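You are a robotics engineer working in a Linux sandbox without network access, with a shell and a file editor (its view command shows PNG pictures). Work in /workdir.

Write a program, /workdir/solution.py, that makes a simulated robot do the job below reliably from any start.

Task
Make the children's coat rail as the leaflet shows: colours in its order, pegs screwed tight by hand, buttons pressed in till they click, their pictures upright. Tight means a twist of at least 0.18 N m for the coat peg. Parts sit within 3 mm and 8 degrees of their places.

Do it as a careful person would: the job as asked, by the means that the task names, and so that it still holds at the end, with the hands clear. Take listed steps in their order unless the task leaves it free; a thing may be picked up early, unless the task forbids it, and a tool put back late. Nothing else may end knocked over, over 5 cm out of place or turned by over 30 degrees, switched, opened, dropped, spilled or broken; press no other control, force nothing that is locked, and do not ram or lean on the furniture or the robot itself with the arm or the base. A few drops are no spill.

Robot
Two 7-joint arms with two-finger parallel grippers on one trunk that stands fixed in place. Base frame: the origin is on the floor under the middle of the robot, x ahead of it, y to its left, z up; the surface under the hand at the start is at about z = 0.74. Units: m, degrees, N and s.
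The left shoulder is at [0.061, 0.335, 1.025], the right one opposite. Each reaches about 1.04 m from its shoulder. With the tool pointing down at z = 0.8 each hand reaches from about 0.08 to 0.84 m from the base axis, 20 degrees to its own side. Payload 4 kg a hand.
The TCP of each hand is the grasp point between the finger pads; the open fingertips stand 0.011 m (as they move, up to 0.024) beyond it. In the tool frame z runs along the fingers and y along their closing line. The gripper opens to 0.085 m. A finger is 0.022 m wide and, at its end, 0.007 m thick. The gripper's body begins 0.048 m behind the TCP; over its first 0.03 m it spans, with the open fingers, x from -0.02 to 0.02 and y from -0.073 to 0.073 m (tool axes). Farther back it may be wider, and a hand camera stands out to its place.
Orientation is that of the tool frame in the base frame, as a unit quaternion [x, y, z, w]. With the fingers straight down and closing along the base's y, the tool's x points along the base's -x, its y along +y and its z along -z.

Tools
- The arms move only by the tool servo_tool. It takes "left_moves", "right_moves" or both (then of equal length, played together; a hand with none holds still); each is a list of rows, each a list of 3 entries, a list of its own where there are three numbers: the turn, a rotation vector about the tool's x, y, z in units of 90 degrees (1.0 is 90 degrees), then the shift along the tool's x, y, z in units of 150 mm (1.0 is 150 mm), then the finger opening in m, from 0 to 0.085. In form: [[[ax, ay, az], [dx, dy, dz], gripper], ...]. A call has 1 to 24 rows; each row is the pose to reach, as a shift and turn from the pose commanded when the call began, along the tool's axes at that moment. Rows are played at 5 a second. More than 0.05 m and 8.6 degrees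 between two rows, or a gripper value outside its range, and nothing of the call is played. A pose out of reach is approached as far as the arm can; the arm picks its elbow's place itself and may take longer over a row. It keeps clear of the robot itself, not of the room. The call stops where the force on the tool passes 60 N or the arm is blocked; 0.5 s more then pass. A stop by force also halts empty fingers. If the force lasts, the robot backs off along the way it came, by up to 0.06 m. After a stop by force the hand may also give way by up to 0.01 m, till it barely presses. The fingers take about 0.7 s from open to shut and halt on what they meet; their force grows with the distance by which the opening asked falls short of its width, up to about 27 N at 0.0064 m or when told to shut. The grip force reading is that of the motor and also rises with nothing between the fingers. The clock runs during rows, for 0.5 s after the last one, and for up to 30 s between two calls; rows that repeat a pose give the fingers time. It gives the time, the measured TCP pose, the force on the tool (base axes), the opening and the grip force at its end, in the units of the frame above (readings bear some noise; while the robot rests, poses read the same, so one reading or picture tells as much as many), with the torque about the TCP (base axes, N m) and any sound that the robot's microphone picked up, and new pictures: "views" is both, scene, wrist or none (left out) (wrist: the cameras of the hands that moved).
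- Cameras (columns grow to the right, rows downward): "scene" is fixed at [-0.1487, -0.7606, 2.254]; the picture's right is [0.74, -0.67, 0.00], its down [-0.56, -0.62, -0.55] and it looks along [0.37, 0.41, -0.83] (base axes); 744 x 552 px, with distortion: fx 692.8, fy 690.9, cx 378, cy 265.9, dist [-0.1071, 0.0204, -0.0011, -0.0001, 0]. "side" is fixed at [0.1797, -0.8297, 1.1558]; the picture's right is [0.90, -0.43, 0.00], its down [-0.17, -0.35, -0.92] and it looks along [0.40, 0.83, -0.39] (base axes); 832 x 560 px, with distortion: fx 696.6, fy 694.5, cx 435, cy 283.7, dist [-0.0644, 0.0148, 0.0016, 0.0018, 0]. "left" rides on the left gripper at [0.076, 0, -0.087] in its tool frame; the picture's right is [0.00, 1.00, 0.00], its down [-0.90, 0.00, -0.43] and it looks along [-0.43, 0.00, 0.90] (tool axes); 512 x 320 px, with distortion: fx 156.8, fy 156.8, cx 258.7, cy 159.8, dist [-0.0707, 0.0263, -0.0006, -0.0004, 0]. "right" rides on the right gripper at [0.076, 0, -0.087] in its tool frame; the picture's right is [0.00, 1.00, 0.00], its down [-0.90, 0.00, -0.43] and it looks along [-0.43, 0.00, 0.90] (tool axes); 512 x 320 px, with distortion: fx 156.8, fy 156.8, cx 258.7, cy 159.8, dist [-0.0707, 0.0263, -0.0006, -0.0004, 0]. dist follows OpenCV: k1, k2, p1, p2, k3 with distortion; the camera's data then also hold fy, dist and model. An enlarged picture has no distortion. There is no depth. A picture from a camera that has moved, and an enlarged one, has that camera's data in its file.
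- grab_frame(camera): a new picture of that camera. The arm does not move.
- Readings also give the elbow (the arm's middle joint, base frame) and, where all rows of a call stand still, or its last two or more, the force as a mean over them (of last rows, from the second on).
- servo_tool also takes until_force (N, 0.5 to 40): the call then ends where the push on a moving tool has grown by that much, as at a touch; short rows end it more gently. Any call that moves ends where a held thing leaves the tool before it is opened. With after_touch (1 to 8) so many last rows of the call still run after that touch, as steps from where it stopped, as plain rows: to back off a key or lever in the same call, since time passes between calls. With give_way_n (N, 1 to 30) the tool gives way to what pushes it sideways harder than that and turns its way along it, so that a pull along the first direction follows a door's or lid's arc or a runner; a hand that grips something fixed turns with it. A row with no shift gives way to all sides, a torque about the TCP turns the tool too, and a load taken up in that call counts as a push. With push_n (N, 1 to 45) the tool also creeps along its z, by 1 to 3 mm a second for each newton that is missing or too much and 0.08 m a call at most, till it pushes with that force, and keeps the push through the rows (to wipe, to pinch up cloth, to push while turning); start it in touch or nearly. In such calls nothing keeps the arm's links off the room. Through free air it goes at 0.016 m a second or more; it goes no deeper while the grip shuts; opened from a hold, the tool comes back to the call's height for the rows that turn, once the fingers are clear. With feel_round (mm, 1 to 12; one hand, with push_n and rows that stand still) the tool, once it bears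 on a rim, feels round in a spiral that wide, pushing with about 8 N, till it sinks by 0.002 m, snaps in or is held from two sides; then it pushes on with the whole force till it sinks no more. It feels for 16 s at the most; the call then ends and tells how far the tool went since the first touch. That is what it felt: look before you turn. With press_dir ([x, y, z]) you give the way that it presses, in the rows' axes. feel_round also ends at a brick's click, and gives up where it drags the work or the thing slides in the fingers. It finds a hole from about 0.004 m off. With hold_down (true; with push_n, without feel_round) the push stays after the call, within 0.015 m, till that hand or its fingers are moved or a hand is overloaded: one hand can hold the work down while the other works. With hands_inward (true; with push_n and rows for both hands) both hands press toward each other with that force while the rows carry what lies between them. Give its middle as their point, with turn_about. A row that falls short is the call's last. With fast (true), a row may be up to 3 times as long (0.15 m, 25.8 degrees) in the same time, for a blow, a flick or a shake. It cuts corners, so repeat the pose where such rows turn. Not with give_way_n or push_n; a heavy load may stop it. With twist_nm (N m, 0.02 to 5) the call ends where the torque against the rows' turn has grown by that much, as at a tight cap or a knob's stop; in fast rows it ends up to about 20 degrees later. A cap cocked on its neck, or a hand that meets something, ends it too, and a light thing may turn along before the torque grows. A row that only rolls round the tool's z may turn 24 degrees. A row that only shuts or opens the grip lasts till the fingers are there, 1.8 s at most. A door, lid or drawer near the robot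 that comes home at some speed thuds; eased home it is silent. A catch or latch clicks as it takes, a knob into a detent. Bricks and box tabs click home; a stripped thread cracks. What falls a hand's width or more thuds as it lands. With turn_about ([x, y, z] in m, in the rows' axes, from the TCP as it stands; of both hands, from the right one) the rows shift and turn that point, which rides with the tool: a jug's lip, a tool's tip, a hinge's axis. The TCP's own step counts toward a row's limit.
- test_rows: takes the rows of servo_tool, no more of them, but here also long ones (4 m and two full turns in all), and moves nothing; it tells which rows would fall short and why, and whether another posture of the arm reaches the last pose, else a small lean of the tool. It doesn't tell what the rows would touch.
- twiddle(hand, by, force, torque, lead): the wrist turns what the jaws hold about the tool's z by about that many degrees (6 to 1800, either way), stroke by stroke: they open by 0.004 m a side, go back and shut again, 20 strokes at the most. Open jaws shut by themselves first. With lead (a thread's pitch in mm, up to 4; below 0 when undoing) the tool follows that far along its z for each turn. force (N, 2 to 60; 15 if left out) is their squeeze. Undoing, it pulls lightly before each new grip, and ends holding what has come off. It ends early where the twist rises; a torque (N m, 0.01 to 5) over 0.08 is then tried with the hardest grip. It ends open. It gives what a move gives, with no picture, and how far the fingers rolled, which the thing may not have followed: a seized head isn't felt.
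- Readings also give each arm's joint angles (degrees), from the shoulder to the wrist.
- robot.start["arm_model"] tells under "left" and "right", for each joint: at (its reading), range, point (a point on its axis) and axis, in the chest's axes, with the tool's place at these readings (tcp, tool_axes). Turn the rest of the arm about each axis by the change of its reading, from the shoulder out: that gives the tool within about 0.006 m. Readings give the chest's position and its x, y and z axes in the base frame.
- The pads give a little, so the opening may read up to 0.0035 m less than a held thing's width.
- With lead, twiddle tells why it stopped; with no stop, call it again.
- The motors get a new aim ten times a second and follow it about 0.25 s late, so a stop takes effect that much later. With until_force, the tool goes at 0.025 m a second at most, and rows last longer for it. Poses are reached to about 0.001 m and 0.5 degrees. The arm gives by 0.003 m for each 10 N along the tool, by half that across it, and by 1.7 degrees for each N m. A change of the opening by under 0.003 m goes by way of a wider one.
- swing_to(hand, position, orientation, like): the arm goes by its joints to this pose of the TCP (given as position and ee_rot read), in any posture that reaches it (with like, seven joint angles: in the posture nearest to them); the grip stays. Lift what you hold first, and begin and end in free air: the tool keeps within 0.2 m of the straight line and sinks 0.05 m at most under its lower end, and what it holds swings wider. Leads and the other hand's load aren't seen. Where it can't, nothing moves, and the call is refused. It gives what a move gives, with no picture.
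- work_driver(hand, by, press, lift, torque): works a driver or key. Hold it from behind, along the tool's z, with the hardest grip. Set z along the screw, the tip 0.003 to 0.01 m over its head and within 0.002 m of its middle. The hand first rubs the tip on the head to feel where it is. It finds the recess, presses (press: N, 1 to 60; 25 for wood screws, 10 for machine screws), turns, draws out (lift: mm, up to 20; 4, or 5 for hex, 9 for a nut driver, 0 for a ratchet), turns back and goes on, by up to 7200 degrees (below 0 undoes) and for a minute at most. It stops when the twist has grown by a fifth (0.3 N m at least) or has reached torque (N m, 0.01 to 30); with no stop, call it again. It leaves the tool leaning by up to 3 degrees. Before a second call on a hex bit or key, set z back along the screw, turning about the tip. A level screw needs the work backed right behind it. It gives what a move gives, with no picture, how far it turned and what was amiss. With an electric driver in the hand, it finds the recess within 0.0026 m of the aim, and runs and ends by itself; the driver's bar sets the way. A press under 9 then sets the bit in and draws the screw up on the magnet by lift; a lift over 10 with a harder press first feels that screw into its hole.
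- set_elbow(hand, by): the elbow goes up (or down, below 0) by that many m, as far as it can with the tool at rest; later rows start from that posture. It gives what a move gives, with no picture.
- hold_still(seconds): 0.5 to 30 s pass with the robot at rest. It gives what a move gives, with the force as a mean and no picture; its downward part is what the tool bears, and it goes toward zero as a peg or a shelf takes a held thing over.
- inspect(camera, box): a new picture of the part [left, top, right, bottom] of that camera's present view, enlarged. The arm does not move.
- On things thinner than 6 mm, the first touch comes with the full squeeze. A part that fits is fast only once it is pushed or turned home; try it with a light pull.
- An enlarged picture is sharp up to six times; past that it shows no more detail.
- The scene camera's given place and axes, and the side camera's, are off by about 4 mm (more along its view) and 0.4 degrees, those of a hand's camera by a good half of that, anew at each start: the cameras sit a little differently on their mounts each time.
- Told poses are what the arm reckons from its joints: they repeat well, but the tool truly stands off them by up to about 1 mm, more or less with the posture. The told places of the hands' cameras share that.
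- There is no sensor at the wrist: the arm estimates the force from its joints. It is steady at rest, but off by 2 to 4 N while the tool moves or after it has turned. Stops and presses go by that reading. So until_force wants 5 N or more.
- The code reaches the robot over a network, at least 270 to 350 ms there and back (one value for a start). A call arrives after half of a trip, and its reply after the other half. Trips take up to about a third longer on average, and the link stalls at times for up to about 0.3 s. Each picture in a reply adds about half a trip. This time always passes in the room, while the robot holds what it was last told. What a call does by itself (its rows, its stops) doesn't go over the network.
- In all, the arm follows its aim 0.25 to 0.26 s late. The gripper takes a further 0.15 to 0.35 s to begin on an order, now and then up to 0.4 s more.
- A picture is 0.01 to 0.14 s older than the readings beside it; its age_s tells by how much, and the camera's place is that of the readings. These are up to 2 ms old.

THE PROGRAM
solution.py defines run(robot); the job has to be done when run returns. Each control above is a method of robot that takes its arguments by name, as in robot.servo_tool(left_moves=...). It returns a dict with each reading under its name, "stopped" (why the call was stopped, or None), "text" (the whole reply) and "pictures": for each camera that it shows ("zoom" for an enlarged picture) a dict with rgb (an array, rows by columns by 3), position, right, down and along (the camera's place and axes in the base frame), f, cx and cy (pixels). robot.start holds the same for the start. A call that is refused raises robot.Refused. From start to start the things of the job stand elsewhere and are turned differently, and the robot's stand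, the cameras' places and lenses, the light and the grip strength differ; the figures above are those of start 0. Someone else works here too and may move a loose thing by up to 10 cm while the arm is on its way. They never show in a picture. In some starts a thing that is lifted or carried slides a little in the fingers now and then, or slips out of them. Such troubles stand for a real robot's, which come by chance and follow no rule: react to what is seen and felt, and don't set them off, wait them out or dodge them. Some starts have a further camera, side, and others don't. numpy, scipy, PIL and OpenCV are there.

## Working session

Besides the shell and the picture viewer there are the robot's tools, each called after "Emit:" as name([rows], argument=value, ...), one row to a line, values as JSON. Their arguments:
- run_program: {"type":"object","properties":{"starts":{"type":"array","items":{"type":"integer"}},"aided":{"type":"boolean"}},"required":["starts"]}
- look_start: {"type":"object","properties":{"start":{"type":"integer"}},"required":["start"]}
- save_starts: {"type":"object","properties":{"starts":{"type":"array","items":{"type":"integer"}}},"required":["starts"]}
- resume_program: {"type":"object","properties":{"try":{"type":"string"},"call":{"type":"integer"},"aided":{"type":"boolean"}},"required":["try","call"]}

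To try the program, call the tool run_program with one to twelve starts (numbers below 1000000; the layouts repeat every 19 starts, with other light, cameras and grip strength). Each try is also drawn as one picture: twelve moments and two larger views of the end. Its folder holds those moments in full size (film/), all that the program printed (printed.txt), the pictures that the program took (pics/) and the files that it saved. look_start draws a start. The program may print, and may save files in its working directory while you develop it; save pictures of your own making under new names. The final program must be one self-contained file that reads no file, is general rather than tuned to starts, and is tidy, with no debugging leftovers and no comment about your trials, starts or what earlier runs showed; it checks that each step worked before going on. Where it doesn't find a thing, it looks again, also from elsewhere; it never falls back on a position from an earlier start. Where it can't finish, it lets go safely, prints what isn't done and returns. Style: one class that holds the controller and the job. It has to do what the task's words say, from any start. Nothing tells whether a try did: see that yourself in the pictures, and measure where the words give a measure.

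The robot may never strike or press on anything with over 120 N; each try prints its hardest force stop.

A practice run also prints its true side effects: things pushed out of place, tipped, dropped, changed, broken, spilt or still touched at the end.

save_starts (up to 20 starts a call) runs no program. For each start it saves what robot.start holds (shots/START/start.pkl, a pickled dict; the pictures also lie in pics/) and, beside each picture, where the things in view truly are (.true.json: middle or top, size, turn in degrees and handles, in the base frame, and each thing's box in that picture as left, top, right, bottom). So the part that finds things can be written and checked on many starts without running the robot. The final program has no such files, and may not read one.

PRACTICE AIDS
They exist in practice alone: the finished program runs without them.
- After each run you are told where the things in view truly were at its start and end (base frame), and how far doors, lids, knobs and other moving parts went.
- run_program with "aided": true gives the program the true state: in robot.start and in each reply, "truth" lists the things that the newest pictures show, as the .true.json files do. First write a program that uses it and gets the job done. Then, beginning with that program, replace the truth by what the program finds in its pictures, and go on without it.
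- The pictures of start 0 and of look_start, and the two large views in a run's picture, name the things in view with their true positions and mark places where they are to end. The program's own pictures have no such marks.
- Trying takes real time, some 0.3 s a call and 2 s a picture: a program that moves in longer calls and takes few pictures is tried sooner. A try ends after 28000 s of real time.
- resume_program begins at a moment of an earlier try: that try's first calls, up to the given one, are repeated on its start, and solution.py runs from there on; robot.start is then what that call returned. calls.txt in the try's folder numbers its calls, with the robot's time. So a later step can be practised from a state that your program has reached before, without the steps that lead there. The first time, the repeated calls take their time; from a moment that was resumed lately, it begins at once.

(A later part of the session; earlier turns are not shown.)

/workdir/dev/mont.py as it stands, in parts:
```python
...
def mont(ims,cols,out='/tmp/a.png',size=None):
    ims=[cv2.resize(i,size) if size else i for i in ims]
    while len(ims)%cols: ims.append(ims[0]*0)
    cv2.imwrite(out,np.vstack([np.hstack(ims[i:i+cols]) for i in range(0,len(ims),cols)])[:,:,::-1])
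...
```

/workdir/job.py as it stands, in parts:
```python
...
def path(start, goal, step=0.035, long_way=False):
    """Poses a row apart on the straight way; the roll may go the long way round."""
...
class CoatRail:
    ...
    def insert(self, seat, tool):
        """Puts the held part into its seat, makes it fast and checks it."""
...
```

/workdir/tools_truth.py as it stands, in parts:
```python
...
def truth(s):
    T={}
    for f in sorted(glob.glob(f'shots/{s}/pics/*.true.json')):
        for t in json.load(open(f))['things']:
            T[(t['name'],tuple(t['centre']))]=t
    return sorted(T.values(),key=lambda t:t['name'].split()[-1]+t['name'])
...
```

```bash
cd /workdir && sed -n 920,1310p job.py; cat dev/trailer.py dev/make.py
```

```text
            x, y, yaw = (scaled * spread)[6:]
            return shifted(self.board @ pose_of(0, turn(UP, np.degrees(yaw))), [x, y, 0])

        def misses(scaled):
            fix, board = (scaled * spread)[:6], board_of(scaled)
            return np.concatenate([scaled] + [
                (project(corrected(view, fix), apply(board, socket)) - pixel) * (view.eye[2] - BOARD) / view.f / (0.2 * MM)
                for view, socket, pixel in sights])

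        scaled = least_squares(misses, np.zeros(9), loss='soft_l1').x
        arm.camera_fix = (scaled * spread)[:6]
        arm.offset[:2] -= (scaled * spread)[6:8]
        self.board[:3, :3] = board_of(scaled)[:3, :3]

    def measure_layout(self):
        """Finds the edges of mat, table and leaflet: each is where wood begins or ends."""
        views = []

        def edge(x, y, way, half_width, height, wood):
            steps = np.arange(0, 0.4, MM)
            lines = [x, y, height] + steps[:, None, None] * way + np.linspace(-1, 1, 25)[:, None] * half_width * np.cross(UP, way)
            pixels = [project(view, apply(self.board, lines)) for view in views]
            seen = sum(inside(view, at).sum(1) for view, at in zip(views, pixels))
            wooden = sum((inside(view, at) * sample(view.wood, at)).sum(1) for view, at in zip(views, pixels))
            changed = (seen > 0) & ((wooden > seen / 2) == wood) | (seen == 0) & (not wood)
            runs = np.flatnonzero(np.convolve(changed, np.ones(8), 'valid') == 8)
            return np.dot([x, y, 0], np.abs(way)) + way.sum() * steps[runs[0]] if len(runs) else np.nan

        for sideways in (0.25, 0.12, 0.36):
            views += self.tour(sideways)
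            x, y = BOARD_HALF
            front, back = (edge(s * (x + 0.02), 0, s * AHEAD, y, MAT, True) for s in (-1, 1))
            right, left = (edge(0, s * (y + 0.03), s * LEFT, 0.09, MAT, True) for s in (-1, 1))
            table = [edge(-0.1, end + 0.02 * s, s * LEFT, 0.1, TABLE, False) for s, end in ((-1, right), (1, left))]
            foot = edge(back + 0.008, 0, AHEAD, 0.15, TABLE + 0.001, False)
            ends = [edge(foot + 0.006, 0, s * LEFT, 0.002, TABLE + 0.009, True) for s in (-1, 1)]
            if np.isfinite([front, back, right, left, foot, *table, *ends]).all():
                self.layout = Record(mat=np.array([[front, back], [right, left]]), table=table, leaflet_ends=ends,
                                     leaflet=self.board @ pose_of([foot, 0, TABLE], turn(LEFT, LEAFLET_LEAN)))
                return
        raise RuntimeError('cannot make out the mat and the leaflet')

    def read_leaflet(self):
        """Reads the order of the colours from the last two of the three panels in the bottom row."""
        self.use('right')
        right, left = self.layout.leaflet_ends
        width = (left - right) / 3
        for aside, panel in product((0, -0.06), (0.52, 1.5)):
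            middle = apply(self.layout.leaflet, [0, right + panel * width, 0.055])
            self.travel(pointing_down(middle + [-0.13, aside, 0.14], -10, 30), 0.085)
            view = self.close_up(middle, 0.05)
            along, up = np.meshgrid(np.linspace(-0.46, 0.46, 240) * width, np.linspace(-0.03, 0.03, 100))
            pixels = project(view, middle + np.dstack([0 * up, along, up]) @ self.layout.leaflet[:3, :3].T)
            places = {colour: along[sample(mask, pixels) > 0] for colour, mask in view.colours.items()}
            if min(map(len, places.values())) > 25:
                order = sorted(places, key=lambda colour: -np.median(places[colour]))
                gaps = -np.diff([np.median(places[colour]) for colour in order])
                if gaps.min() > 0.6 * gaps.max():
                    self.order = order
                    return
        raise RuntimeError('cannot read the leaflet')

    # ------------------------------------------------------------ finding the parts

    def tour(self, sideways):
        """Takes both hands over the table in turn, and yields what they see."""
        for hand in sorted(SIDES, key=lambda hand: hand != self.hand):
            self.use(hand)
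            for ahead, height, lean in ((-0.19, 0.24, 0), (-0.02, 0.21, 0), (0.14, 0.18, 15)):
                place = apply(self.board, [ahead, sideways * SIDES[hand], TABLE + height])
                self.raise_elbow()
                for yaw in (10, 30, 50):
                    if self.travel(pointing_down(place, yaw * SIDES[hand], lean), 0.085, optional=True):
                        yield from map(self.picture, HALVES)
                        break

    def search(self, enough):
        """Looks the table over, from other places each time, until there is enough."""
        for sideways, thorough in ((0.25, False), (0.07, True), (0.36, True), (0.2, True)):
            for view in self.tour(sideways) if not enough() else []:
                self.scan(view, thorough=thorough)
                if thorough and enough():
                    return

    def all_found(self):
        return all(sum(part.kind == kind for part in self.parts) >= len(SLOTS) for kind in STEPS)

    def choose(self, kind, slot):
        """The part for a slot. Of the pegs, one that lies on the board goes first, then the leftmost."""
        colour = None if kind == 'peg' else self.order[slot]
        wanted = len(SLOTS) - sum(done == 'peg' for done, _ in self.fitted) if kind == 'peg' else 1

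        def fitting():
            return [part for part in self.parts if part.loose and (part.kind, part.colour) == (kind, colour)]

        self.search(lambda: len(fitting()) >= wanted)
        if not fitting():
            raise RuntimeError('cannot find it')
        return max(fitting(), key=lambda part: (self.ground(part.pose[:3, 3]) == BOARD, part.pose[1, 3]))

    def loose_near(self, pose, distance, but):
        def away(part):
            return norm((part.pose - pose)[:2, 3])

        return sorted((part for part in self.parts if part.loose and part is not but and away(part) < distance), key=away)

    def scan(self, view, near=None, thorough=False):
        """Takes a close look at whatever in a wide view is not yet known to be there."""
        leads = [(('button', 'collar'), colour, point) for colour, mask in view.colours.items()
                 for point in patches(view, mask, MAT + 0.006, 200, 4000)]
        leads += [(('peg',), None, point) for point in self.peg_leads(view, thorough)]
        leads += [(('dowel',), None, point) for point in patches(view, view.wood, MAT + 0.005, 15, 150)
                  if all(self.ground(point + 0.02 * way) == MAT for way in (AHEAD, -AHEAD, LEFT, -LEFT))]
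        for kinds, colour, point in leads:
            ray = unit(point - view.eye)
            slack = 0.008 if near is not None and norm(point - near) < 0.12 else 0.022
            known = any(norm(np.cross(ray, part.pose[:3, 3] - view.eye)) < (slack if part.loose else 0.03)
                        for part in self.parts if part.colour == colour and part.kind in kinds)
            if not known and self.on_table(point):
                self.examine(kinds, colour, point)

    def on_table(self, point):
        x, y, _ = apply(inv(self.board), point)
        foot = apply(inv(self.board), self.layout.leaflet[:3, 3])[0]
        before_leaflet = self.layout.leaflet_ends[0] < y < self.layout.leaflet_ends[1]
        return self.layout.table[0] < y < self.layout.table[1] and x < foot + (0.03 if before_leaflet else 0.12)

    def peg_leads(self, view, thorough):
        """Places where the edges look like a standing peg or, if thorough, a leaning or lying one."""
        shape, leads = SHAPES['peg'], []
        for axes, reach in [([UP], 0.024)] + [(tilted_axes((45, 86), 20), 0.04)] * thorough:
            for x, y in product(np.arange(0.2, 1, 2 * reach), np.arange(-0.72, 0.73, 2 * reach)):
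                centre = np.array([x, y, MAT + 0.02])
                if inside(view, project(view, centre), -30) and self.on_table(centre - reach * AHEAD):
                    poses = [stood([x, y, self.ground(centre) + rest_height(shape, axis)], axis) for axis in axes]
                    score, pose = max((slide(view, shape, pose, reach, 0.002) for pose in poses), key=lambda s: s[0])
                    head = project(view, apply(pose, 0.02 * UP + circle(0.008, 0, 1)[0]))
                    if score > 0.3 and (sample(view.wood, head[None]) & ~sample(view.colours['yellow'], head[None])).mean() > 0.7:
                        leads.append((score, pose[:3, 3]))
        return [point for _, point in sorted(leads, key=lambda lead: -lead[0])[:8]]

    def examine(self, kinds, colour, point, expected=None):
        """Looks closely at a place for a part of these kinds, and notes and returns the one found."""
        view = self.close_up(point, 0.025 if 'dowel' in kinds else 0.05)

        def resting(kind, axis):
            centre = cast(view, project(view, point), self.ground(point) + rest_height(SHAPES[kind], axis))
            return kind, stood(centre, axis)

        first = [(expected.kind, expected.pose)] if expected else [resting(kind, UP) for kind in kinds]
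        score, kind, pose = best_fit(view, first, 0.014)
        if score < 0.7 and kind != 'dowel':
            axes = [UP] + (tilted_axes((45, 86), 24) if kind == 'peg' else tilted_axes((27, 60, 90), 12))
            found = best_fit(view, [resting(kind, axis) for kind in kinds for axis in axes], 0.014)
            score, kind, pose = max((score, kind, pose), found, key=lambda one: one[0])
        pose = self.bed(view, SHAPES[kind], pose)
        cover = sample(view.colours.get(colour, view.wood), project(view, apply(pose, 0.85 * skin(SHAPES[kind])))[None])
        if score < 0.5 or cover.mean() < 0.5:
            return None
        return self.note(kind, colour, read_face(view, pose) if kind == 'button' else pose)

    def bed(self, view, shape, pose):
        """Sharpens a pose by the knowledge that the part rests on a surface, mostly flat."""
        flat = abs(pose[2, 2]) > np.cos(np.radians(7))
        if flat:
            pose = stood(pose[:3, 3], UP * np.sign(pose[2, 2]))
        lowest = min(apply(pose, skin(shape)), key=lambda point: point[2])
        height = self.ground(pose[:3, 3] if flat else lowest) + rest_height(shape, pose[:3, 2])
        if abs(height - pose[2, 3]) > 0.0055:
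            return pose
        pose = pose_of(cast(view, project(view, pose[:3, 3]), height), pose[:3, :3])
        return fit(view, shape, pose, 1e-6, 1e-6 if flat else 0.02, (1, 0.7, 0.5))[1]

    def note(self, kind, colour, pose):
        """Updates the record of a part, or makes one."""
        for part in self.parts:
            if (part.kind, part.colour) == (kind, colour) and (colour or apart(part.pose, pose)[0] < 0.025):
                if part.loose:
                    part.pose = pose if kind == 'button' else stood(pose[:3, 3], pose[:3, 2], part.pose[:3, 0])
                return part
        self.parts.append(Record(kind=kind, colour=colour, pose=pose, loose=kind != 'dowel', grip=None))
        return self.parts[-1]

    def measure(self, part):
        """Measures a part where it is thought to lie. If it is gone, looks about and gives up the try."""
        if not self.in_sight(part.pose[:3, 3]):
            return
        if self.examine((part.kind,), part.colour, part.pose[:3, 3], part) is not part:
            self.parts.remove(part)
            self.move(backed(self.tool(), 0.04))
            for box in HALVES:
                self.scan(self.picture(box))
            raise RuntimeError('it is not where it was')

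    def measure_grip(self):
        """Measures how the held part lies in the fingers."""
        part, tool = self.held, self.tool()
        shape, expected = SHAPES[part.kind], tool @ part.grip
        view = self.close_up(expected[:3, 3], 0.035)
        score, _, pose = best_fit(view, [(part.kind, expected)], 0.008)
        if score < 0.55:
            pivot = pose_of(shape.hold * UP)
            axis = expected[:3, :3].T @ tool[:3, 1]
            guesses = [(part.kind, expected @ pivot @ pose_of(0, turn(axis, pitch)) @ inv(pivot))
                       for pitch in range(-45, 46, 9)]
            score, _, pose = best_fit(view, guesses, 0.014)
        if score < 0.4 or not self.gripping():
            raise RuntimeError('cannot see it between the fingers')
        if angle(pose[:3, 2], -tool[:3, 2]) < 2:
            _, pose = fit_level(view, shape, stood(pose[:3, 3], -tool[:3, 2], pose[:3, 0]), 0.005)
        if part.kind == 'button' and angle(pose[:3, 2], unit(view.eye - pose[:3, 3])) < 70:
            pose = read_face(view, pose)
        part.grip = inv(tool) @ pose

    def measure_seat(self, kind, seat):
        """Measures the socket or stud with the camera of the hand that is about to meet it."""
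        mark = SHAPES['socket' if kind == 'button' else 'stud']
        top = BOARD if kind == 'button' else BOARD + 0.015
        pose = pose_of(seat[:3, 3] * LEVEL + (top - mark.half) * UP)
        view = self.close_up(pose[:3, 3], 0.025)
        score, pose = fit_level(view, mark, slide(view, mark, pose, 0.004, 0.0005)[1])
        if score < 0.4:
            raise RuntimeError('cannot make out its place on the board')
        return shifted(seat, (pose - seat)[:3, 3] * LEVEL)

    def check_seated(self, part, seat):
        shape = SHAPES[part.kind]
        view = self.close_up(seat[:3, 3], 0.04)
        score, _, pose = best_fit(view, [(part.kind, seat)], 0.005)
        if score < 0.4 or apart(pose, seat)[0] > 0.004 or angle(pose[:3, 2], UP) > 6:
            raise RuntimeError('it does not sit in its place')
        part.pose = fit_level(view, shape, seat)[1]
        if part.kind == 'button' and apart(read_face(view, part.pose), seat)[1] > 7:
            raise RuntimeError('its picture is not upright')

    # ------------------------------------------------------------ the cameras

    def picture(self, box):
        arm = self.arms[self.hand]
        view = make_view(self.call('inspect', camera=self.hand, box=box)['pictures']['zoom'])
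        view.eye += arm.offset
        return corrected(view, arm.camera_fix)

    def whole_view(self):
        """The camera of the working hand as it stands now."""
        arm = self.arms[self.hand]
        camera = self.tool() @ arm.camera
        return Record(eye=camera[:3, 3], axes=camera[:3, :3].T, f=arm.f, centre=arm.centre, size=arm.size)

    def in_sight(self, point):
        column, row = project(self.whole_view(), point)
        return 40 < column < 470 and 30 < row < 200

    def close_up(self, point, half_height):
        view = self.whole_view()
        half = max(27, view.f * half_height / max(0.05, (point - view.eye) @ view.axes[2])) * np.array([1.6, 1])
        half = np.minimum(half, view.size / 2)
        middle = np.clip(project(view, point), half, view.size - half)
        return self.picture([int(round(edge)) for edge in (*(middle - half), *(middle + half))])

    # ------------------------------------------------------------ the arms

    def make_arm(self, hand):
        model, picture = self.state['arm_model'][hand], self.state['pictures'][hand]
        chest = pose_of(self.state['chest position'], np.transpose(self.state['chest axes']))
        camera = pose_of(picture['position'], np.transpose([picture['right'], picture['down'], picture['along']]))
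        return Record(at=np.array(model['at']), points=apply(chest, model['point']),
                      axes=unit(np.array(model['axis']) @ chest[:3, :3].T),
                      tool=chest @ pose_of(model['tcp'], np.transpose(model['tool_axes'])),
                      camera=inv(self.told_pose(hand)) @ camera, f=picture['f'],
                      centre=np.array([picture['cx'], picture['cy']]), size=np.array(picture['rgb'].shape[1::-1]),
                      camera_fix=np.zeros(6), offset=np.zeros(3), opening=0.085)

    def call(self, control, **arguments):
        try:
            reply = getattr(self.robot, control)(**arguments)
        except self.robot.Refused as refusal:
            raise RuntimeError(f'{control} was refused: {refusal}') from refusal
        self.state.update(reply)
        self.heard += str(reply.get('heard', ''))
        return reply

    def told_pose(self, hand):
        return pose_of(self.state[hand + '_position'], Rotation.from_quat(self.state[hand + '_ee_rot']).as_matrix())

    def tool(self, hand=None):
        return shifted(self.told_pose(hand or self.hand), self.arms[hand or self.hand].offset)

    def joints(self, hand):
        return np.radians(self.state[hand + '_joint angles'])

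    def gripping(self):
        width = self.state[self.hand + '_gripper_width']
        return self.held is not None and abs(width - 2 * SHAPES[self.held.kind].radius) < 0.004

    def cloud(self):
        """Points of the working hand and of what it holds."""
        if not self.held:
            return hull(self.arms[self.hand].opening)
        shape = SHAPES[self.held.kind]
        return np.vstack([hull(2 * shape.radius), apply(self.held.grip, skin(shape))])

    def follow(self, poses, **options):
        """Plays poses as rows; gives the reason if the robot stopped short."""
        for first in range(0, len(poses), 24):
            steps = [inv(self.tool()) @ pose for pose in poses[first:first + 24]]
            rows = [[(rotvec(step[:3, :3]) / (np.pi / 2)).tolist(), (step[:3, 3] / 0.15).tolist(),
                     self.arms[self.hand].opening] for step in steps]
            stopped = self.call('servo_tool', **{self.hand + '_moves': rows}, **options)['stopped']
            if self.held and not self.gripping():
                raise RuntimeError('it has slipped out of the fingers')
            if stopped:
                return stopped
        return None

    def traverse(self, poses):
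        stopped = self.follow(poses)
        if stopped or apart(self.tool(), poses[-1])[0] > 0.015:
            raise RuntimeError(f'the hand did not get through: {stopped or "it fell short"}')

    def move(self, goal, step=0.02):
        self.traverse(path(self.tool(), goal, step))

    def settle(self, goal):
        for _ in range(3):
            distance, degrees = apart(self.tool(), goal)
            if distance > 0.0003 or degrees > 0.3:
                self.move(goal)

    def travel(self, goal, opening=None, optional=False):
        """Goes to a pose over the top of everything on the table."""
        arm = self.arms[self.hand]
        cloud = self.cloud() if opening is None else np.vstack([self.cloud(), hull(opening)])
        way = self.route(self.hand, self.tool(), self.joints(self.hand), goal, cloud, self.obstacles())
        if not way and not optional:
            raise RuntimeError('found no way there')
        for leg in way.legs if way else []:
            if opening is not None and (leg is way.legs[-1] or norm((leg[-1] - self.tool())[:2, 3]) > 0.005):
                arm.opening = opening
            self.traverse(leg)
        return way is not None

    def lower(self, most):
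        """Goes gently down until the hand or its load touches; True if it did."""
        return bool(self.follow(path(self.tool(), shifted(self.tool(), -most * UP), 0.002), until_force=8))

    def push(self, newtons, **options):
        self.follow([self.tool()] * 5, push_n=newtons, **options)

    def set_fingers(self, opening):
        self.arms[self.hand].opening = opening
        self.follow([self.tool()])

    def rest_pose(self, hand):
        return pointing_down([0.36, 0.33 * SIDES[hand], TABLE + 0.24], 45 * SIDES[hand])

    def rest(self):
        if apart(self.tool(), self.rest_pose(self.hand))[0] > 0.03:
            self.raise_elbow()
            self.travel(self.rest_pose(self.hand), 0.085)
            self.raise_elbow()

    def use(self, hand):
        if hand != self.hand:
            self.rest()
            self.hand = hand

    def straighten(self, hand):
        """Swings an arm to its rest, with the elbow up and every joint well inside its range."""
        pose = self.rest_pose(hand)
        self.call('swing_to', hand=hand, position=pose[:3, 3].tolist(), like=REST_JOINTS,
                  orientation=Rotation.from_matrix(pose[:3, :3]).as_quat().tolist())

    def raise_elbow(self):
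        """Brings the working arm's elbow back up when it has drifted to a side."""
        points = arm_state(self.arms[self.hand], self.joints(self.hand))[2]
        if abs(unit(np.cross(UP, points[5] - points[1])) @ (points[3] - points[1])) > 0.07:
            self.call('set_elbow', hand=self.hand, by=0.1)


def crowding(points, things):
    """A cost for coming near to things."""
    return 150 * max(0, 0.015 - clearance(points, things))


def run(robot):
    CoatRail(robot).build()


# ===== development logging (not part of the final program) =====
import pickle as _pk, time as _tm, traceback as _tb, os as _os
np.set_printoptions(suppress=True, precision=4, linewidth=200)
_L = open('log.txt', 'w'); _rec = []; _job = [None]
def _fmt(x):
    if isinstance(x, np.ndarray) and x.shape == (4, 4):
        return f'<{(x[:3,3]*1000).round(1)} z{x[:3,2].round(2)} b{bearing(x[:3,0]):.1f}>'
    if isinstance(x, Record):
        if hasattr(x, 'kind'): return f'[{x.colour} {x.kind} {_fmt(x.pose)}]'
        if hasattr(x, 'tool'): return '{' + ' '.join(f'{k}={_fmt(v)}' for k, v in vars(x).items() if k != 'grip') + '}'
        return 'rec'
    if isinstance(x, (float, np.floating)): return f'{x:.4f}'
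    if isinstance(x, (list, tuple)): return '(' + ','.join(map(_fmt, x[:6])) + ')'
    return str(x)
def _log(*a):
    j = _job[0]; _L.write(f'{len(_rec):4d} {j.state["time"] if j else 0:7.1f} ' + ' '.join(map(_fmt, a)) + '\n'); _L.flush()
def _wrap(name, extra=None):
    f = getattr(CoatRail, name)
    def g(self, *a, **k):
        t = _tm.process_time()
        try: r = f(self, *a, **k)
        except RuntimeError as e:
            _log(name, 'RAISED', e); raise
        _log(name, self.hand, *a, '->', r, *(extra(self) if extra else ()), f'cpu{_tm.process_time()-t:.1f}'); return r
    setattr(CoatRail, name, g)
for _n in ('mount', 'plan_pick', 'examine', 'measure_seat', 'screw', 'set_down', 'recover', 'make_way', 'close_in', 'check_seated'): _wrap(_n)
_wrap('find_board', lambda s: (s.board,)); _wrap('calibrate', lambda s: (s.arms[s.hand].camera_fix * 1000, s.arms[s.hand].offset * 1000, s.board))
_wrap('measure_layout', lambda s: (s.layout.mat.ravel(), s.layout.table, s.layout.leaflet_ends, s.layout.leaflet)); _wrap('read_leaflet', lambda s: (s.order,))
_wrap('measure_grip', lambda s: (s.held.grip,)); _wrap('settle', lambda s: (s.tool(),))
_wrap('press_home', lambda s: (s.tool(), s.heard)); _wrap('lower', lambda s: (s.tool(), s.state[s.hand + '_force']))
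_wrap('search', lambda s: ('\n      '.join([''] + [_fmt(p) for p in s.parts]) if len(_rec) - _seen[0] > 0 and not _seen.__setitem__(0, len(_rec)) and not s.fitted else '',)); _seen = [0]
_bf = best_fit
def best_fit(view, guesses, reach):
    r = _bf(view, guesses, reach); _log('   fit', len(guesses), r); return r
_mount = CoatRail.mount
def _mount2(self, kind, slot):
    _pk.dump({k: v for k, v in vars(self).items() if k not in ('robot', 'state')}, open(f'ck_{len(_rec)}.pkl', 'wb')); _log('=== MOUNT', kind, slot)
    return _mount(self, kind, slot)
CoatRail.mount = _mount2
class _Tap:
    def __init__(s, robot): s.r = robot; s.start = robot.start; s.Refused = robot.Refused; s.f = open('rec.pkl', 'wb'); _pk.dump(robot.start, s.f)
    def __getattr__(s, n):
        def f(**k):
            r = getattr(s.r, n)(**k); _rec.append(n)
            small = dict(r); small['pictures'] = {c: {a: (cv2.imencode('.png', b)[1] if a == 'rgb' else b) for a, b in p.items()} for c, p in (r.get('pictures') or {}).items()}
            _pk.dump((n, k, small), s.f); s.f.flush()
            if n in ('twiddle', 'swing_to', 'set_elbow') or r.get('stopped') or r.get('heard'):
                h = _job[0].hand; _log('   *', n, r.get('stopped'), r.get('heard'), r.get('fingers rolled'), np.round(r[h + '_joint angles']), np.array(r[h + '_position']), r[h + '_gripper_width'])
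            return r
        return f
def run(robot):
    tap = _Tap(robot)
    try:
        if RESUME:
            job = CoatRail.__new__(CoatRail); vars(job).update(_pk.load(open(RESUME, 'rb'))); job.robot = tap; job.state = dict(robot.start); job.get_ready = lambda: None
        else: job = CoatRail(tap)
        _job[0] = job
        exec(DEV)
    except Exception:
        _L.write(_tb.format_exc()); _L.flush(); raise
import sys
dev=sys.argv[1] if len(sys.argv)>1 else 'job.build()'
res=sys.argv[2] if len(sys.argv)>2 else None
open('/workdir/solution.py','w').write(open('/workdir/job.py').read()+open('/workdir/dev/trailer.py').read()+f'DEV = {dev!r}\nRESUME = {res!r}\n')
```

```bash
cd /workdir && tail -22 runs/009_start0/log.txt; grep -v "  fit \|examine" runs/009_start5/log.txt; cat tools_truth.py; ls runs/009_start0 runs/009_start5
```

```text
 130   155.2    fit 2 (0.2766,button,<[681.7 395.4 744.2] z[ 0.23 -0.15  0.96] b0.2>)
 130   155.2    fit 74 (0.8151,collar,<[674.6 392.7 753.2] z[-0.01  0.37  0.93] b0.2>)
 130   155.2 examine left (button,collar) purple [0.6721 0.3879 0.756 ] -> [purple collar <[674.9 393.5 752. ] z[-0.01  0.36  0.93] b0.2>] cpu0.3
 131   155.2    fit 1 (0.3915,dowel,<[689.3 196.4 755.3] z[-0.07 -0.08  0.99] b-0.1>)
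 131   155.2 examine left (dowel) None [0.6906 0.1955 0.755 ] -> None cpu0.0
 131   155.2 search left <bound method CoatRail.all_found of <<run_path>.CoatRail object at 0x7f8ea36f92b0>> -> None 
      [yellow button <[ 425.2 -307.   749. ] z[-0.  0.  1.] b63.0>]
      [red collar <[580.3 262.  754.2] z[-0. -0.  1.] b0.0>]
      [red button <[ 612.2 -351.9  759. ] z[-0.  0.  1.] b-97.0>]
      [green button <[ 590.1 -298.7  759. ] z[-0.  0.  1.] b10.0>]
      [blue button <[ 659.6 -279.5  759. ] z[-0.  0.  1.] b-145.0>]
      [purple button <[ 473.5 -432.8  756.9] z[ 0.08 -0.99  0.14] b4.5>]
      [green collar <[730.1  37.4 754.2] z[0. 0. 1.] b-0.0>]
      [blue collar <[660.7  68.6 754.2] z[0. 0. 1.] b0.0>]
      [None peg <[656.9 -53.  779.3] z[-0. -0.  1.] b0.0>]
      [None peg <[661.3 133.3 779.2] z[-0. -0.  1.] b0.0>]
      [None peg <[ 651.1 -213.6  779.3] z[-0.  0.  1.] b-0.0>]
      [None peg <[ 729.9 -170.3  779.2] z[-0.  0.  1.] b0.0>]
      [yellow collar <[673.  232.7 754.2] z[-0.  0.  1.] b-0.0>]
      [None dowel <[674.3 232.2 755.8] z[-0.6   0.03  0.8 ] b-0.9>]
      [None peg <[731.7 229.9 779.2] z[-0.  0.  1.] b-0.0>]
      [purple collar <[674.9 393.5 752. ] z[-0.01  0.36  0.93] b0.2>] cpu9.6
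   1     0.0    * swing_to None None None [-11.   4. -11. 116.   1.  60. 134.] [ 0.3594 -0.3299  0.9801] 0.0851
   2     2.7    * swing_to None None None [-11.   4. -11. 116.   1.  60. 135.] [ 0.3599 -0.3299  0.9797] 0.0851
   4    13.1 find_board right -> None <[614.  38.   0.] z[0. 0. 1.] b0.0> cpu2.8
   7    19.6    * servo_tool stopped in row 10 (right hand): the force on the tool changed by as much as was asked; the commanded pose now lies on the row's line, as far along as the tool got None None [ 24.  60. -16.  58.  15.  64. 112.] [ 0.6142 -0.0059  0.7905] 0.0000
   7    22.4 lower right 0.0350 -> True <[614.2  -5.9 790.5] z[ 0.  0. -1.] b150.0> (0.5000,-1.8000,1.7000) cpu0.0
  29    41.8 calibrate right right -> None [-1.1959 -1.1134 -0.3292 -0.2808 -1.0001 -1.1512] [ 1.0998  1.5886 -0.1106] <[614.  38.   0.] z[0. 0. 1.] b0.1> cpu0.8
  33    52.5    * servo_tool stopped in row 10 (left hand): the force on the tool changed by as much as was asked; the commanded pose now lies on the row's line, as far along as the tool got None None [ 19.  55. -11.  68.  11.  58. 120.] [0.6139 0.082  0.7898] 0.0000
  33    55.3 lower left 0.0350 -> True <[613.9  82.  789.8] z[ 0. -0. -1.] b-150.3> (-0.6000,1.1000,0.3000) cpu0.0
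  55    74.4 calibrate left left -> None [1.7979 0.1035 2.974  4.7585 4.7698 3.2767] [0.5206 3.5292 0.5894] <[614.  38.   0.] z[0. 0. 1.] b-0.1> cpu0.9
  75    99.7 measure_layout right -> None [-0.105  0.193 -0.399  0.399] (-0.5950,0.6340) (-0.2260,0.2010) <[855.   37.7 740. ] z[ 0.54 -0.    0.84] b-0.1> cpu0.7
  77   102.8 read_leaflet right -> None (red,yellow,green,blue,purple) cpu0.1
 121   138.0 search left <bound method CoatRail.all_found of <<run_path>.CoatRail object at 0x7f64459012b0>> -> None 
      [yellow button <[ 512.4 -187.7  759. ] z[ 0. -0.  1.] b-52.0>]
      [purple button <[ 497.2 -267.2  754.8] z[-0.44  0.    0.9 ] b-101.9>]
      [red button <[ 674.5 -340.5  759. ] z[0. 0. 1.] b-58.0>]
      [green button <[ 643.5 -246.5  759. ] z[-0.  0.  1.] b10.0>]
      [blue button <[ 718.4 -246.6  759. ] z[-0.  0.  1.] b40.0>]
      [None peg <[703.1 -29.3 779.2] z[-0. -0.  1.] b0.0>]
      [None peg <[768.1 192.9 779.3] z[ 0. -0.  1.] b0.0>]
      [None peg <[ 728.  -119.8  779.2] z[-0. -0.  1.] b0.0>]
      [None peg <[ 743.  -172.4  779.2] z[-0.  0.  1.] b0.0>]
      [None dowel <[743.9 -32.2 755. ] z[-0. -0.  1.] b-0.0>]
      [red collar <[535.2 366.7 754.2] z[-0. -0.  1.] b0.0>]
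      [blue collar <[453.3 472.2 744.2] z[-0.  0.  1.] b0.0>]
      [green collar <[606.6 398.6 754.2] z[-0. -0.  1.] b0.0>]
      [purple collar <[679.9 437.6 754.8] z[0. 0. 1.] b0.0>]
      [None peg <[775.8 244.2 779.2] z[-0.  0.  1.] b-0.0>]
      [yellow collar <[742.4 337.5 754.2] z[-0. -0.  1.] b0.0>]
      [None dowel <[743.5 247.5 755. ] z[-0. -0.  1.] b-0.0>] cpu7.2
import json,glob,sys
def truth(s):
    T={}
    for f in sorted(glob.glob(f'shots/{s}/pics/*.true.json')):
        for t in json.load(open(f))['things']:
            T[(t['name'],tuple(t['centre']))]=t
    return sorted(T.values(),key=lambda t:t['name'].split()[-1]+t['name'])
if __name__=='__main__':
    for s in sys.argv[1:]:
        print('--',s)
        for t in truth(s): print('  ',t['name'],t['centre'],t['size'],t['yaw'],t['tilt'],t['foot_top_z'])
runs/009_start0:
calls.txt
film
film.png
log.txt
pics
printed.txt
rec.pkl
solution.py

runs/009_start5:
calls.txt
film
film.png
log.txt
pics
printed.txt
rec.pkl
solution.py
```

```bash
cd /workdir && python3 tools_truth.py 0 5 | cut -c1-130; ls runs/009_start0/pics | head -100 | tr '\n' ' '
```

```text
-- 0
   peg board [0.563, -0.015, 0.765] [0.45, 0.112, 0.031] -90.0 0 [0.75, 0.781]
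   blue boat button [0.662, -0.281, 0.759] [0.032, 0.032, 0.018] 125.0 0 [0.75, 0.768]
   green tree button [0.593, -0.3, 0.759] [0.032, 0.032, 0.018] -80.0 0 [0.75, 0.768]
   purple house button [0.477, -0.434, 0.756] [0.032, 0.032, 0.018] 5.0 90 [0.733, 0.779]
   red heart button [0.615, -0.353, 0.759] [0.032, 0.032, 0.018] 172.0 0 [0.75, 0.768]
   yellow mushroom button [0.428, -0.308, 0.749] [0.032, 0.032, 0.018] -27.0 0 [0.74, 0.758]
   blue collar [0.663, 0.065, 0.754] [0.044, 0.044, 0.008] -2.0 0 [0.75, 0.758]
   green collar [0.732, 0.034, 0.754] [0.044, 0.044, 0.008] -91.0 0 [0.75, 0.758]
   purple collar [0.678, 0.392, 0.752] [0.044, 0.044, 0.008] -179.0 21 [0.74, 0.764]
   red collar [0.582, 0.257, 0.754] [0.044, 0.044, 0.008] 179.0 0 [0.75, 0.758]
   yellow collar [0.675, 0.232, 0.754] [0.044, 0.044, 0.008] -102.0 0 [0.75, 0.758]
   coat peg [0.736, 0.229, 0.779] [0.03, 0.03, 0.059] 57.0 0 [0.75, 0.809]
   coat peg [0.664, 0.13, 0.779] [0.03, 0.03, 0.059] 110.0 0 [0.75, 0.809]
   coat peg [0.661, -0.054, 0.779] [0.03, 0.03, 0.059] 94.0 0 [0.75, 0.809]
   coat peg [0.734, -0.171, 0.779] [0.03, 0.03, 0.059] -120.0 0 [0.75, 0.809]
   coat peg [0.655, -0.215, 0.779] [0.03, 0.03, 0.059] 12.0 0 [0.75, 0.809]
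-- 5
   peg board [0.613, 0.035, 0.765] [0.45, 0.112, 0.031] -90.0 0 [0.75, 0.781]
   blue boat button [0.718, -0.25, 0.759] [0.032, 0.032, 0.018] -50.0 0 [0.75, 0.768]
   green tree button [0.643, -0.25, 0.759] [0.032, 0.032, 0.018] -80.0 0 [0.75, 0.768]
   purple house button [0.497, -0.27, 0.754] [0.032, 0.032, 0.018] 165.0 26 [0.738, 0.771]
   red heart button [0.674, -0.344, 0.759] [0.032, 0.032, 0.018] -148.0 0 [0.75, 0.768]
   yellow mushroom button [0.512, -0.191, 0.759] [0.032, 0.032, 0.018] -142.0 0 [0.75, 0.768]
   blue collar [0.452, 0.468, 0.744] [0.044, 0.044, 0.008] -108.0 0 [0.74, 0.748]
   green collar [0.605, 0.395, 0.754] [0.044, 0.044, 0.008] -5.0 0 [0.75, 0.758]
   purple collar [0.678, 0.434, 0.754] [0.044, 0.044, 0.008] -136.0 0 [0.75, 0.759]
   red collar [0.533, 0.363, 0.754] [0.044, 0.044, 0.008] -65.0 0 [0.75, 0.758]
   yellow collar [0.741, 0.334, 0.754] [0.044, 0.044, 0.008] -55.0 0 [0.75, 0.758]
   coat peg [0.776, 0.241, 0.779] [0.03, 0.03, 0.059] 0.0 0 [0.75, 0.809]
   coat peg [0.769, 0.19, 0.779] [0.03, 0.03, 0.059] 56.0 0 [0.75, 0.809]
   coat peg [0.704, -0.032, 0.779] [0.03, 0.03, 0.059] -17.0 0 [0.75, 0.809]
   coat peg [0.728, -0.122, 0.779] [0.03, 0.03, 0.059] 1.0 0 [0.75, 0.809]
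   coat peg [0.743, -0.175, 0.779] [0.03, 0.03, 0.059] -90.0 0 [0.75, 0.809]
000_left.json 000_left.png 000_right.json 000_right.png 000_scene.json 000_scene.png 000_side.json 000_side.png 005_zoom.json 005_zoom.png 014_zoom.json 014_zoom.png 015_zoom.json 015_zoom.png 016_zoom.json 016_zoom.png 019_zoom.json 019_zoom.png 020_zoom.json 020_zoom.png 021_zoom.json 021_zoom.png 023_zoom.json 023_zoom.png 025_zoom.json 025_zoom.png 026_zoom.json 026_zoom.png 028_zoom.json 028_zoom.png 030_zoom.json 030_zoom.png 031_zoom.json 031_zoom.png 033_zoom.json 033_zoom.png 034_zoom.json 034_zoom.png 035_zoom.json 035_zoom.png 046_zoom.json 046_zoom.png 047_zoom.json 047_zoom.png 048_zoom.json 048_zoom.png 051_zoom.json 051_zoom.png 052_zoom.json 052_zoom.png 053_zoom.json 053_zoom.png 055_zoom.json 055_zoom.png 057_zoom.json 057_zoom.png 058_zoom.json 058_zoom.png 061_zoom.json 061_zoom.png 062_zoom.json 062_zoom.png 063_zoom.json 063_zoom.png 065_zoom.json 065_zoom.png 066_zoom.json 066_zoom.png 067_zoom.json 067_zoom.png 071_zoom.json 071_zoom.png 072_zoom.json 072_zoom.png 074_zoom.json 074_zoom.png 075_zoom.json 075_zoom.png 078_zoom.json 078_zoom.png 079_zoom.json 079_zoom.png 083_zoom.json 083_zoom.png 084_zoom.json 084_zoom.png 086_zoom.json 086_zoom.png 088_zoom.json 088_zoom.png 090_zoom.json 090_zoom.png 091_zoom.json 091_zoom.png 094_zoom.json 094_zoom.png 096_zoom.json 096_zoom.png 097_zoom.json 097_zoom.png 
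```

```bash
cd /workdir && cat dev/mont.py; grep -n "inspect" runs/009_start0/calls.txt | sed -n 50,62p | cut -c1-150; ls runs/009_start0/pics | tail -70 | grep png | tr '\n' ' '
```

```text
import sys,pickle,cv2,numpy as np
def mont(ims,cols,out='/tmp/a.png',size=None):
    ims=[cv2.resize(i,size) if size else i for i in ims]
    while len(ims)%cols: ims.append(ims[0]*0)
    cv2.imwrite(out,np.vstack([np.hstack(ims[i:i+cols]) for i in range(0,len(ims),cols)])[:,:,::-1])
if __name__=='__main__':
    P=pickle.load(open(sys.argv[1]+'/pics.pkl','rb'))
    sl=slice(*[int(a) if a else None for a in sys.argv[2].split(':')]) if len(sys.argv)>2 else slice(None)
    ims=[]
    for i,p in list(enumerate(P))[sl]:
        im=cv2.resize(p['rgb'],(512,320)); cv2.putText(im,f"{i} {p['tag']}",(4,18),0,0.6,(255,0,255),2); ims.append(im)
    mont(ims,3)
85:85 118.2 s inspect
86:86 119.1 s inspect
87:87 119.7 s inspect
88:88 120.4 s inspect
89:89 121.0 s inspect
90:90 121.9 s inspect
91:91 122.8 s inspect
92:92 123.7 s inspect
93:93 124.3 s inspect
94:94 125.0 s inspect
95:95 125.9 s inspect
96:96 126.5 s inspect
97:97 127.3 s inspect
111_zoom.png 112_zoom.png 113_zoom.png 114_zoom.png 115_zoom.png 116_zoom.png 117_zoom.png 120_zoom.png 121_zoom.png 122_zoom.png 123_zoom.png 124_zoom.png 125_zoom.png 126_zoom.png 130_zoom.png 131_zoom.png 133_zoom.png 134_zoom.png 136_zoom.png 137_zoom.png 138_zoom.png 139_zoom.png 140_zoom.png 141_zoom.png 142_zoom.png 143_zoom.png 144_zoom.png 145_zoom.png 148_zoom.png 149_zoom.png 150_zoom.png 151_zoom.png 152_zoom.png 153_zoom.png 154_zoom.png 
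```

```bash
cd /workdir && cat > dev/rec.py <<'E'
import pickle,cv2,numpy as np,sys
sys.path.insert(0,'/workdir'); sys.path.insert(0,'/workdir/dev')
from mont import mont
np.set_printoptions(suppress=True,precision=4,linewidth=200)
def load(run):
    f=open(f'/workdir/runs/{run}/rec.pkl','rb'); start=pickle.load(f); calls=[None]
    while True:
        try: calls.append(pickle.load(f))
        except Exception: break
    return start,calls
def pic(calls,n):
    p=dict(list(calls[n][2]['pictures'].values())[0]); p['rgb']=cv2.imdecode(p['rgb'],-1); return p
def reply(calls,n):
    r=dict(calls[n][2]); r['pictures']={c:dict(p,rgb=cv2.imdecode(p['rgb'],-1)) for c,p in r['pictures'].items()}; return r
def show(calls,ns,cols=3,size=(512,320)):
    ims=[]
    for n in ns:
        im=cv2.resize(pic(calls,n)['rgb'],size); cv2.putText(im,str(n),(4,18),0,0.6,(255,0,255),2); ims.append(im)
    mont(ims,cols)
if __name__=='__main__':
    s,c=load(sys.argv[1]); show(c,[int(a) for a in sys.argv[2:]])
E
python3 dev/rec.py 009_start0 97 98 104 106 119 120 127 81 89
```

```text
(no output)
```

View /tmp/a.png

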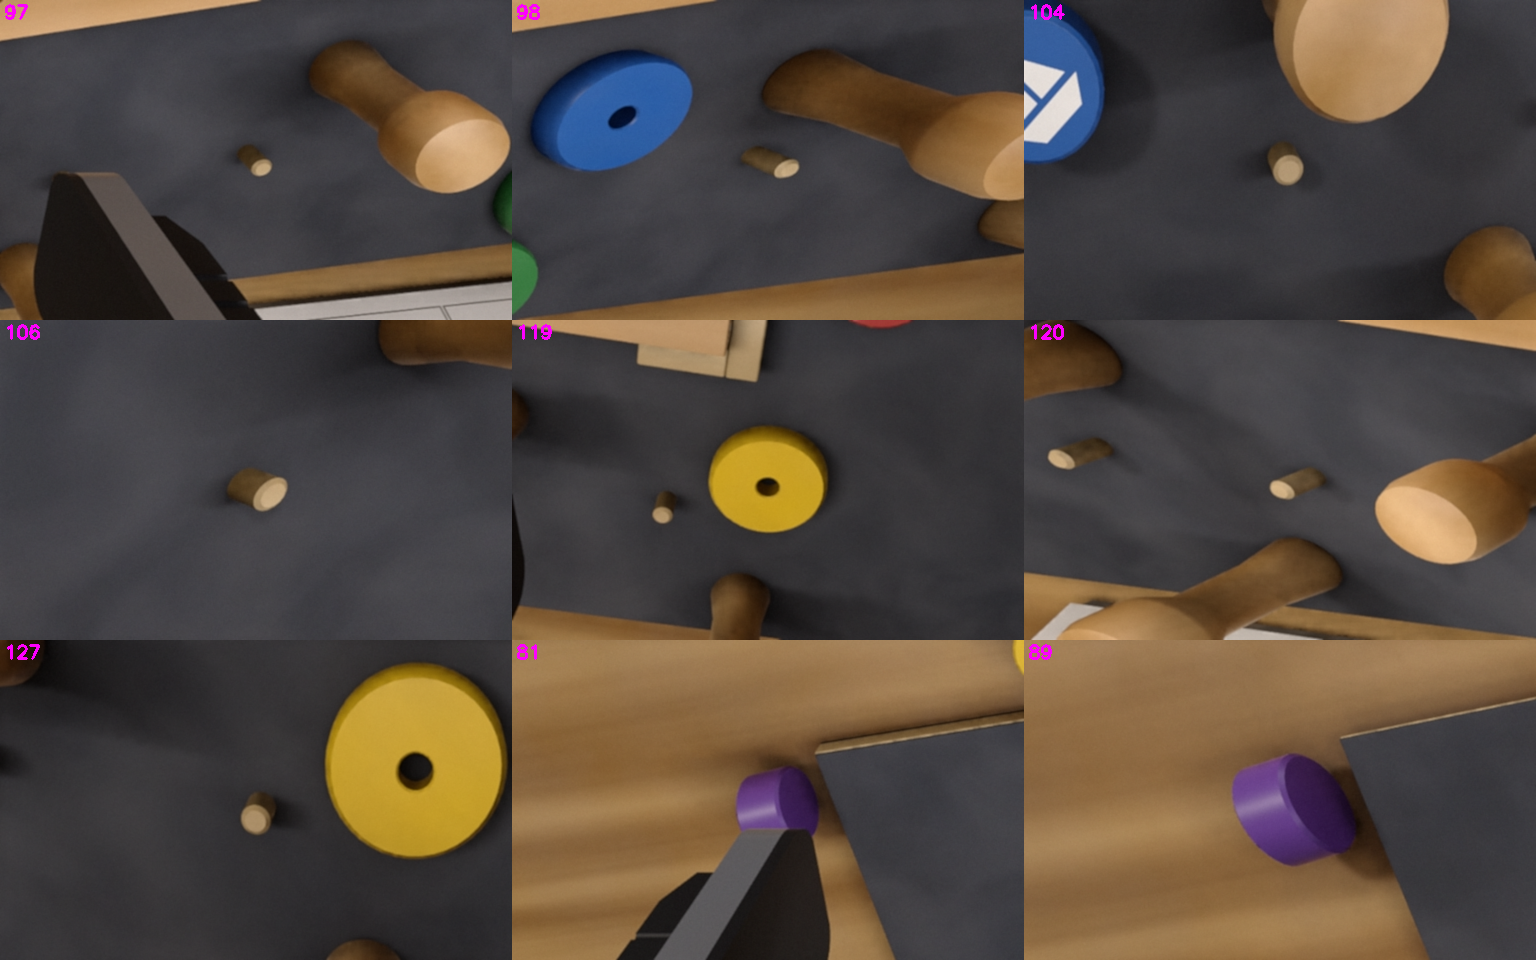

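```bash
cd /workdir && python3 - <<'E'
import sys; sys.path.insert(0,'dev')
from rec import *
s,c=load('009_start0')
print([k for k in c[7][2]]); print(c[7][2]['text'][:900])
print(c[2][2]['left_joint angles'], c[2][2]['right_joint angles'])
for n in range(1,len(c)):
    if c[n][0]=='set_elbow': print(n,c[n][2]['text'][:200])
E
grep -rn "heard" runs/00[2-8]*/printed.txt | head -5 | cut -c1-400; grep -rn "heard" runs/00[2-8]*/solution.py | head -3 | cut -c1-250
```

```text
['stopped', 'text', 'time', 'left_position', 'left_ee_rot', 'left_force', 'left_wrist_torque', 'left_gripper_width', 'left_finger_force', 'left_joint angles', 'left_elbow', 'right_position', 'right_ee_rot', 'right_force', 'right_wrist_torque', 'right_gripper_width', 'right_finger_force', 'right_joint angles', 'right_elbow', "right joints allow a turn about the tool's z of", 'chest position', 'chest axes', 'stopped in row 9 (right hand)', 'pictures']
time: 20.2
left_position: [0.3601, 0.3299, 0.9801]
left_ee_rot: [-0.383, 0.924, -0.001, 0.0]
left_force: [-0.4, -2.8, 2.5]
left_wrist_torque: [0.27, -0.21, 0.01]
left_gripper_width: 0.0851
left_finger_force: 0.0
left_joint angles: [-12.1, 4.0, -12.5, 115.6, 0.9, 60.4, 134.1]
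left_elbow: [0.086, 0.3409, 1.445]
right_position: [0.5599, -0.0582, 0.7898]
right_ee_rot: [0.258, 0.966, 0.0, 0.002]
right_force: [-1.8, -1.1, 3.9]
right_wrist_torque: [0.02, -0.23, 0.01]
right_gripper_width: 0.0
right_finger_force: 16.8
right_joint angles: [20.7, 51.3, -14.6, 78.0, 14.5, 52.5, 111.2]
right_elbow: [0.3681, -0.2192, 1.289]
right joints allow a turn about the tool's z of: [340.0, -90.0]
chest position: [-0.0002, 0.0, 1.0248]
chest axes: [[1.0, 0.0, 0.0], [0.0, 1.0, 0.0], [0.0, 0.0, 1.0]]
stopped in row 9 (right hand): the force on the tool changed by as much as was asked; the commanded pose now lies o
[-12.2, 4.0, -12.5, 115.7, 0.8, 60.3, 134.1] [-12.9, 4.0, -13.3, 115.6, 0.9, 60.4, 134.4]
runs/006_start0/printed.txt:4:     ['heard: snap']
```

```bash
cd /workdir && python3 - <<'E'
from tools_truth import truth
for s in range(19):
    T=truth(s); b=[t for t in T if 'board' in t['name']][0]['centre']
    print(s,len(T),b[:2],[(t['name'].split()[0][:3]+t['name'].split()[-1][:3],round(t['centre'][0]-b[0],3),round(t['centre'][1]-b[1],3),t['centre'][2],t['tilt']) for t in T if t['tilt']>1])
E
```

```text
0 16 [0.563, -0.015] [('purbut', -0.086, -0.419, 0.756, 90), ('purcol', 0.115, 0.407, 0.752, 21)]
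1 16 [0.613, -0.065] [('yelcol', -0.112, 0.09, 0.752, 22)]
2 16 [0.563, 0.035] [('blubut', 0.202, -0.299, 0.756, 35), ('redbut', 0.081, -0.409, 0.755, 29)]
3 16 [0.563, 0.035] [('yelbut', -0.115, -0.229, 0.755, 29), ('purcol', 0.159, 0.404, 0.753, 25)]
4 16 [0.563, -0.015] [('purcol', -0.114, 0.266, 0.751, 21)]
5 16 [0.613, 0.035] [('purbut', -0.116, -0.305, 0.754, 26)]
6 16 [0.563, 0.085] [('yelcol', -0.109, 0.383, 0.753, 26)]
7 16 [0.563, 0.035] []
8 16 [0.613, -0.015] []
9 16 [0.563, 0.035] [('blucol', -0.114, 0.269, 0.751, 20)]
10 16 [0.563, -0.015] [('purcol', -0.115, 0.285, 0.751, 19)]
11 16 [0.613, -0.015] [('grecol', -0.109, 0.27, 0.753, 25)]
12 16 [0.613, 0.035] [('grecol', -0.11, 0.223, 0.753, 24), ('yelcol', -0.109, 0.127, 0.753, 25)]
13 16 [0.613, 0.035] [('redbut', 0.074, -0.408, 0.755, 31)]
14 16 [0.563, -0.065] []
15 16 [0.613, -0.065] [('redcol', -0.04, 0.403, 0.753, 27)]
16 16 [0.563, 0.035] [('purbut', -0.005, -0.408, 0.756, 34), ('yelbut', -0.116, -0.263, 0.754, 26), ('coapeg', 0.218, 0.124, 0.769, 47)]
17 16 [0.563, -0.015] [('purcol', -0.11, 0.126, 0.752, 24), ('redcol', 0.007, 0.412, 0.751, 18)]
18 16 [0.613, -0.065] []
```

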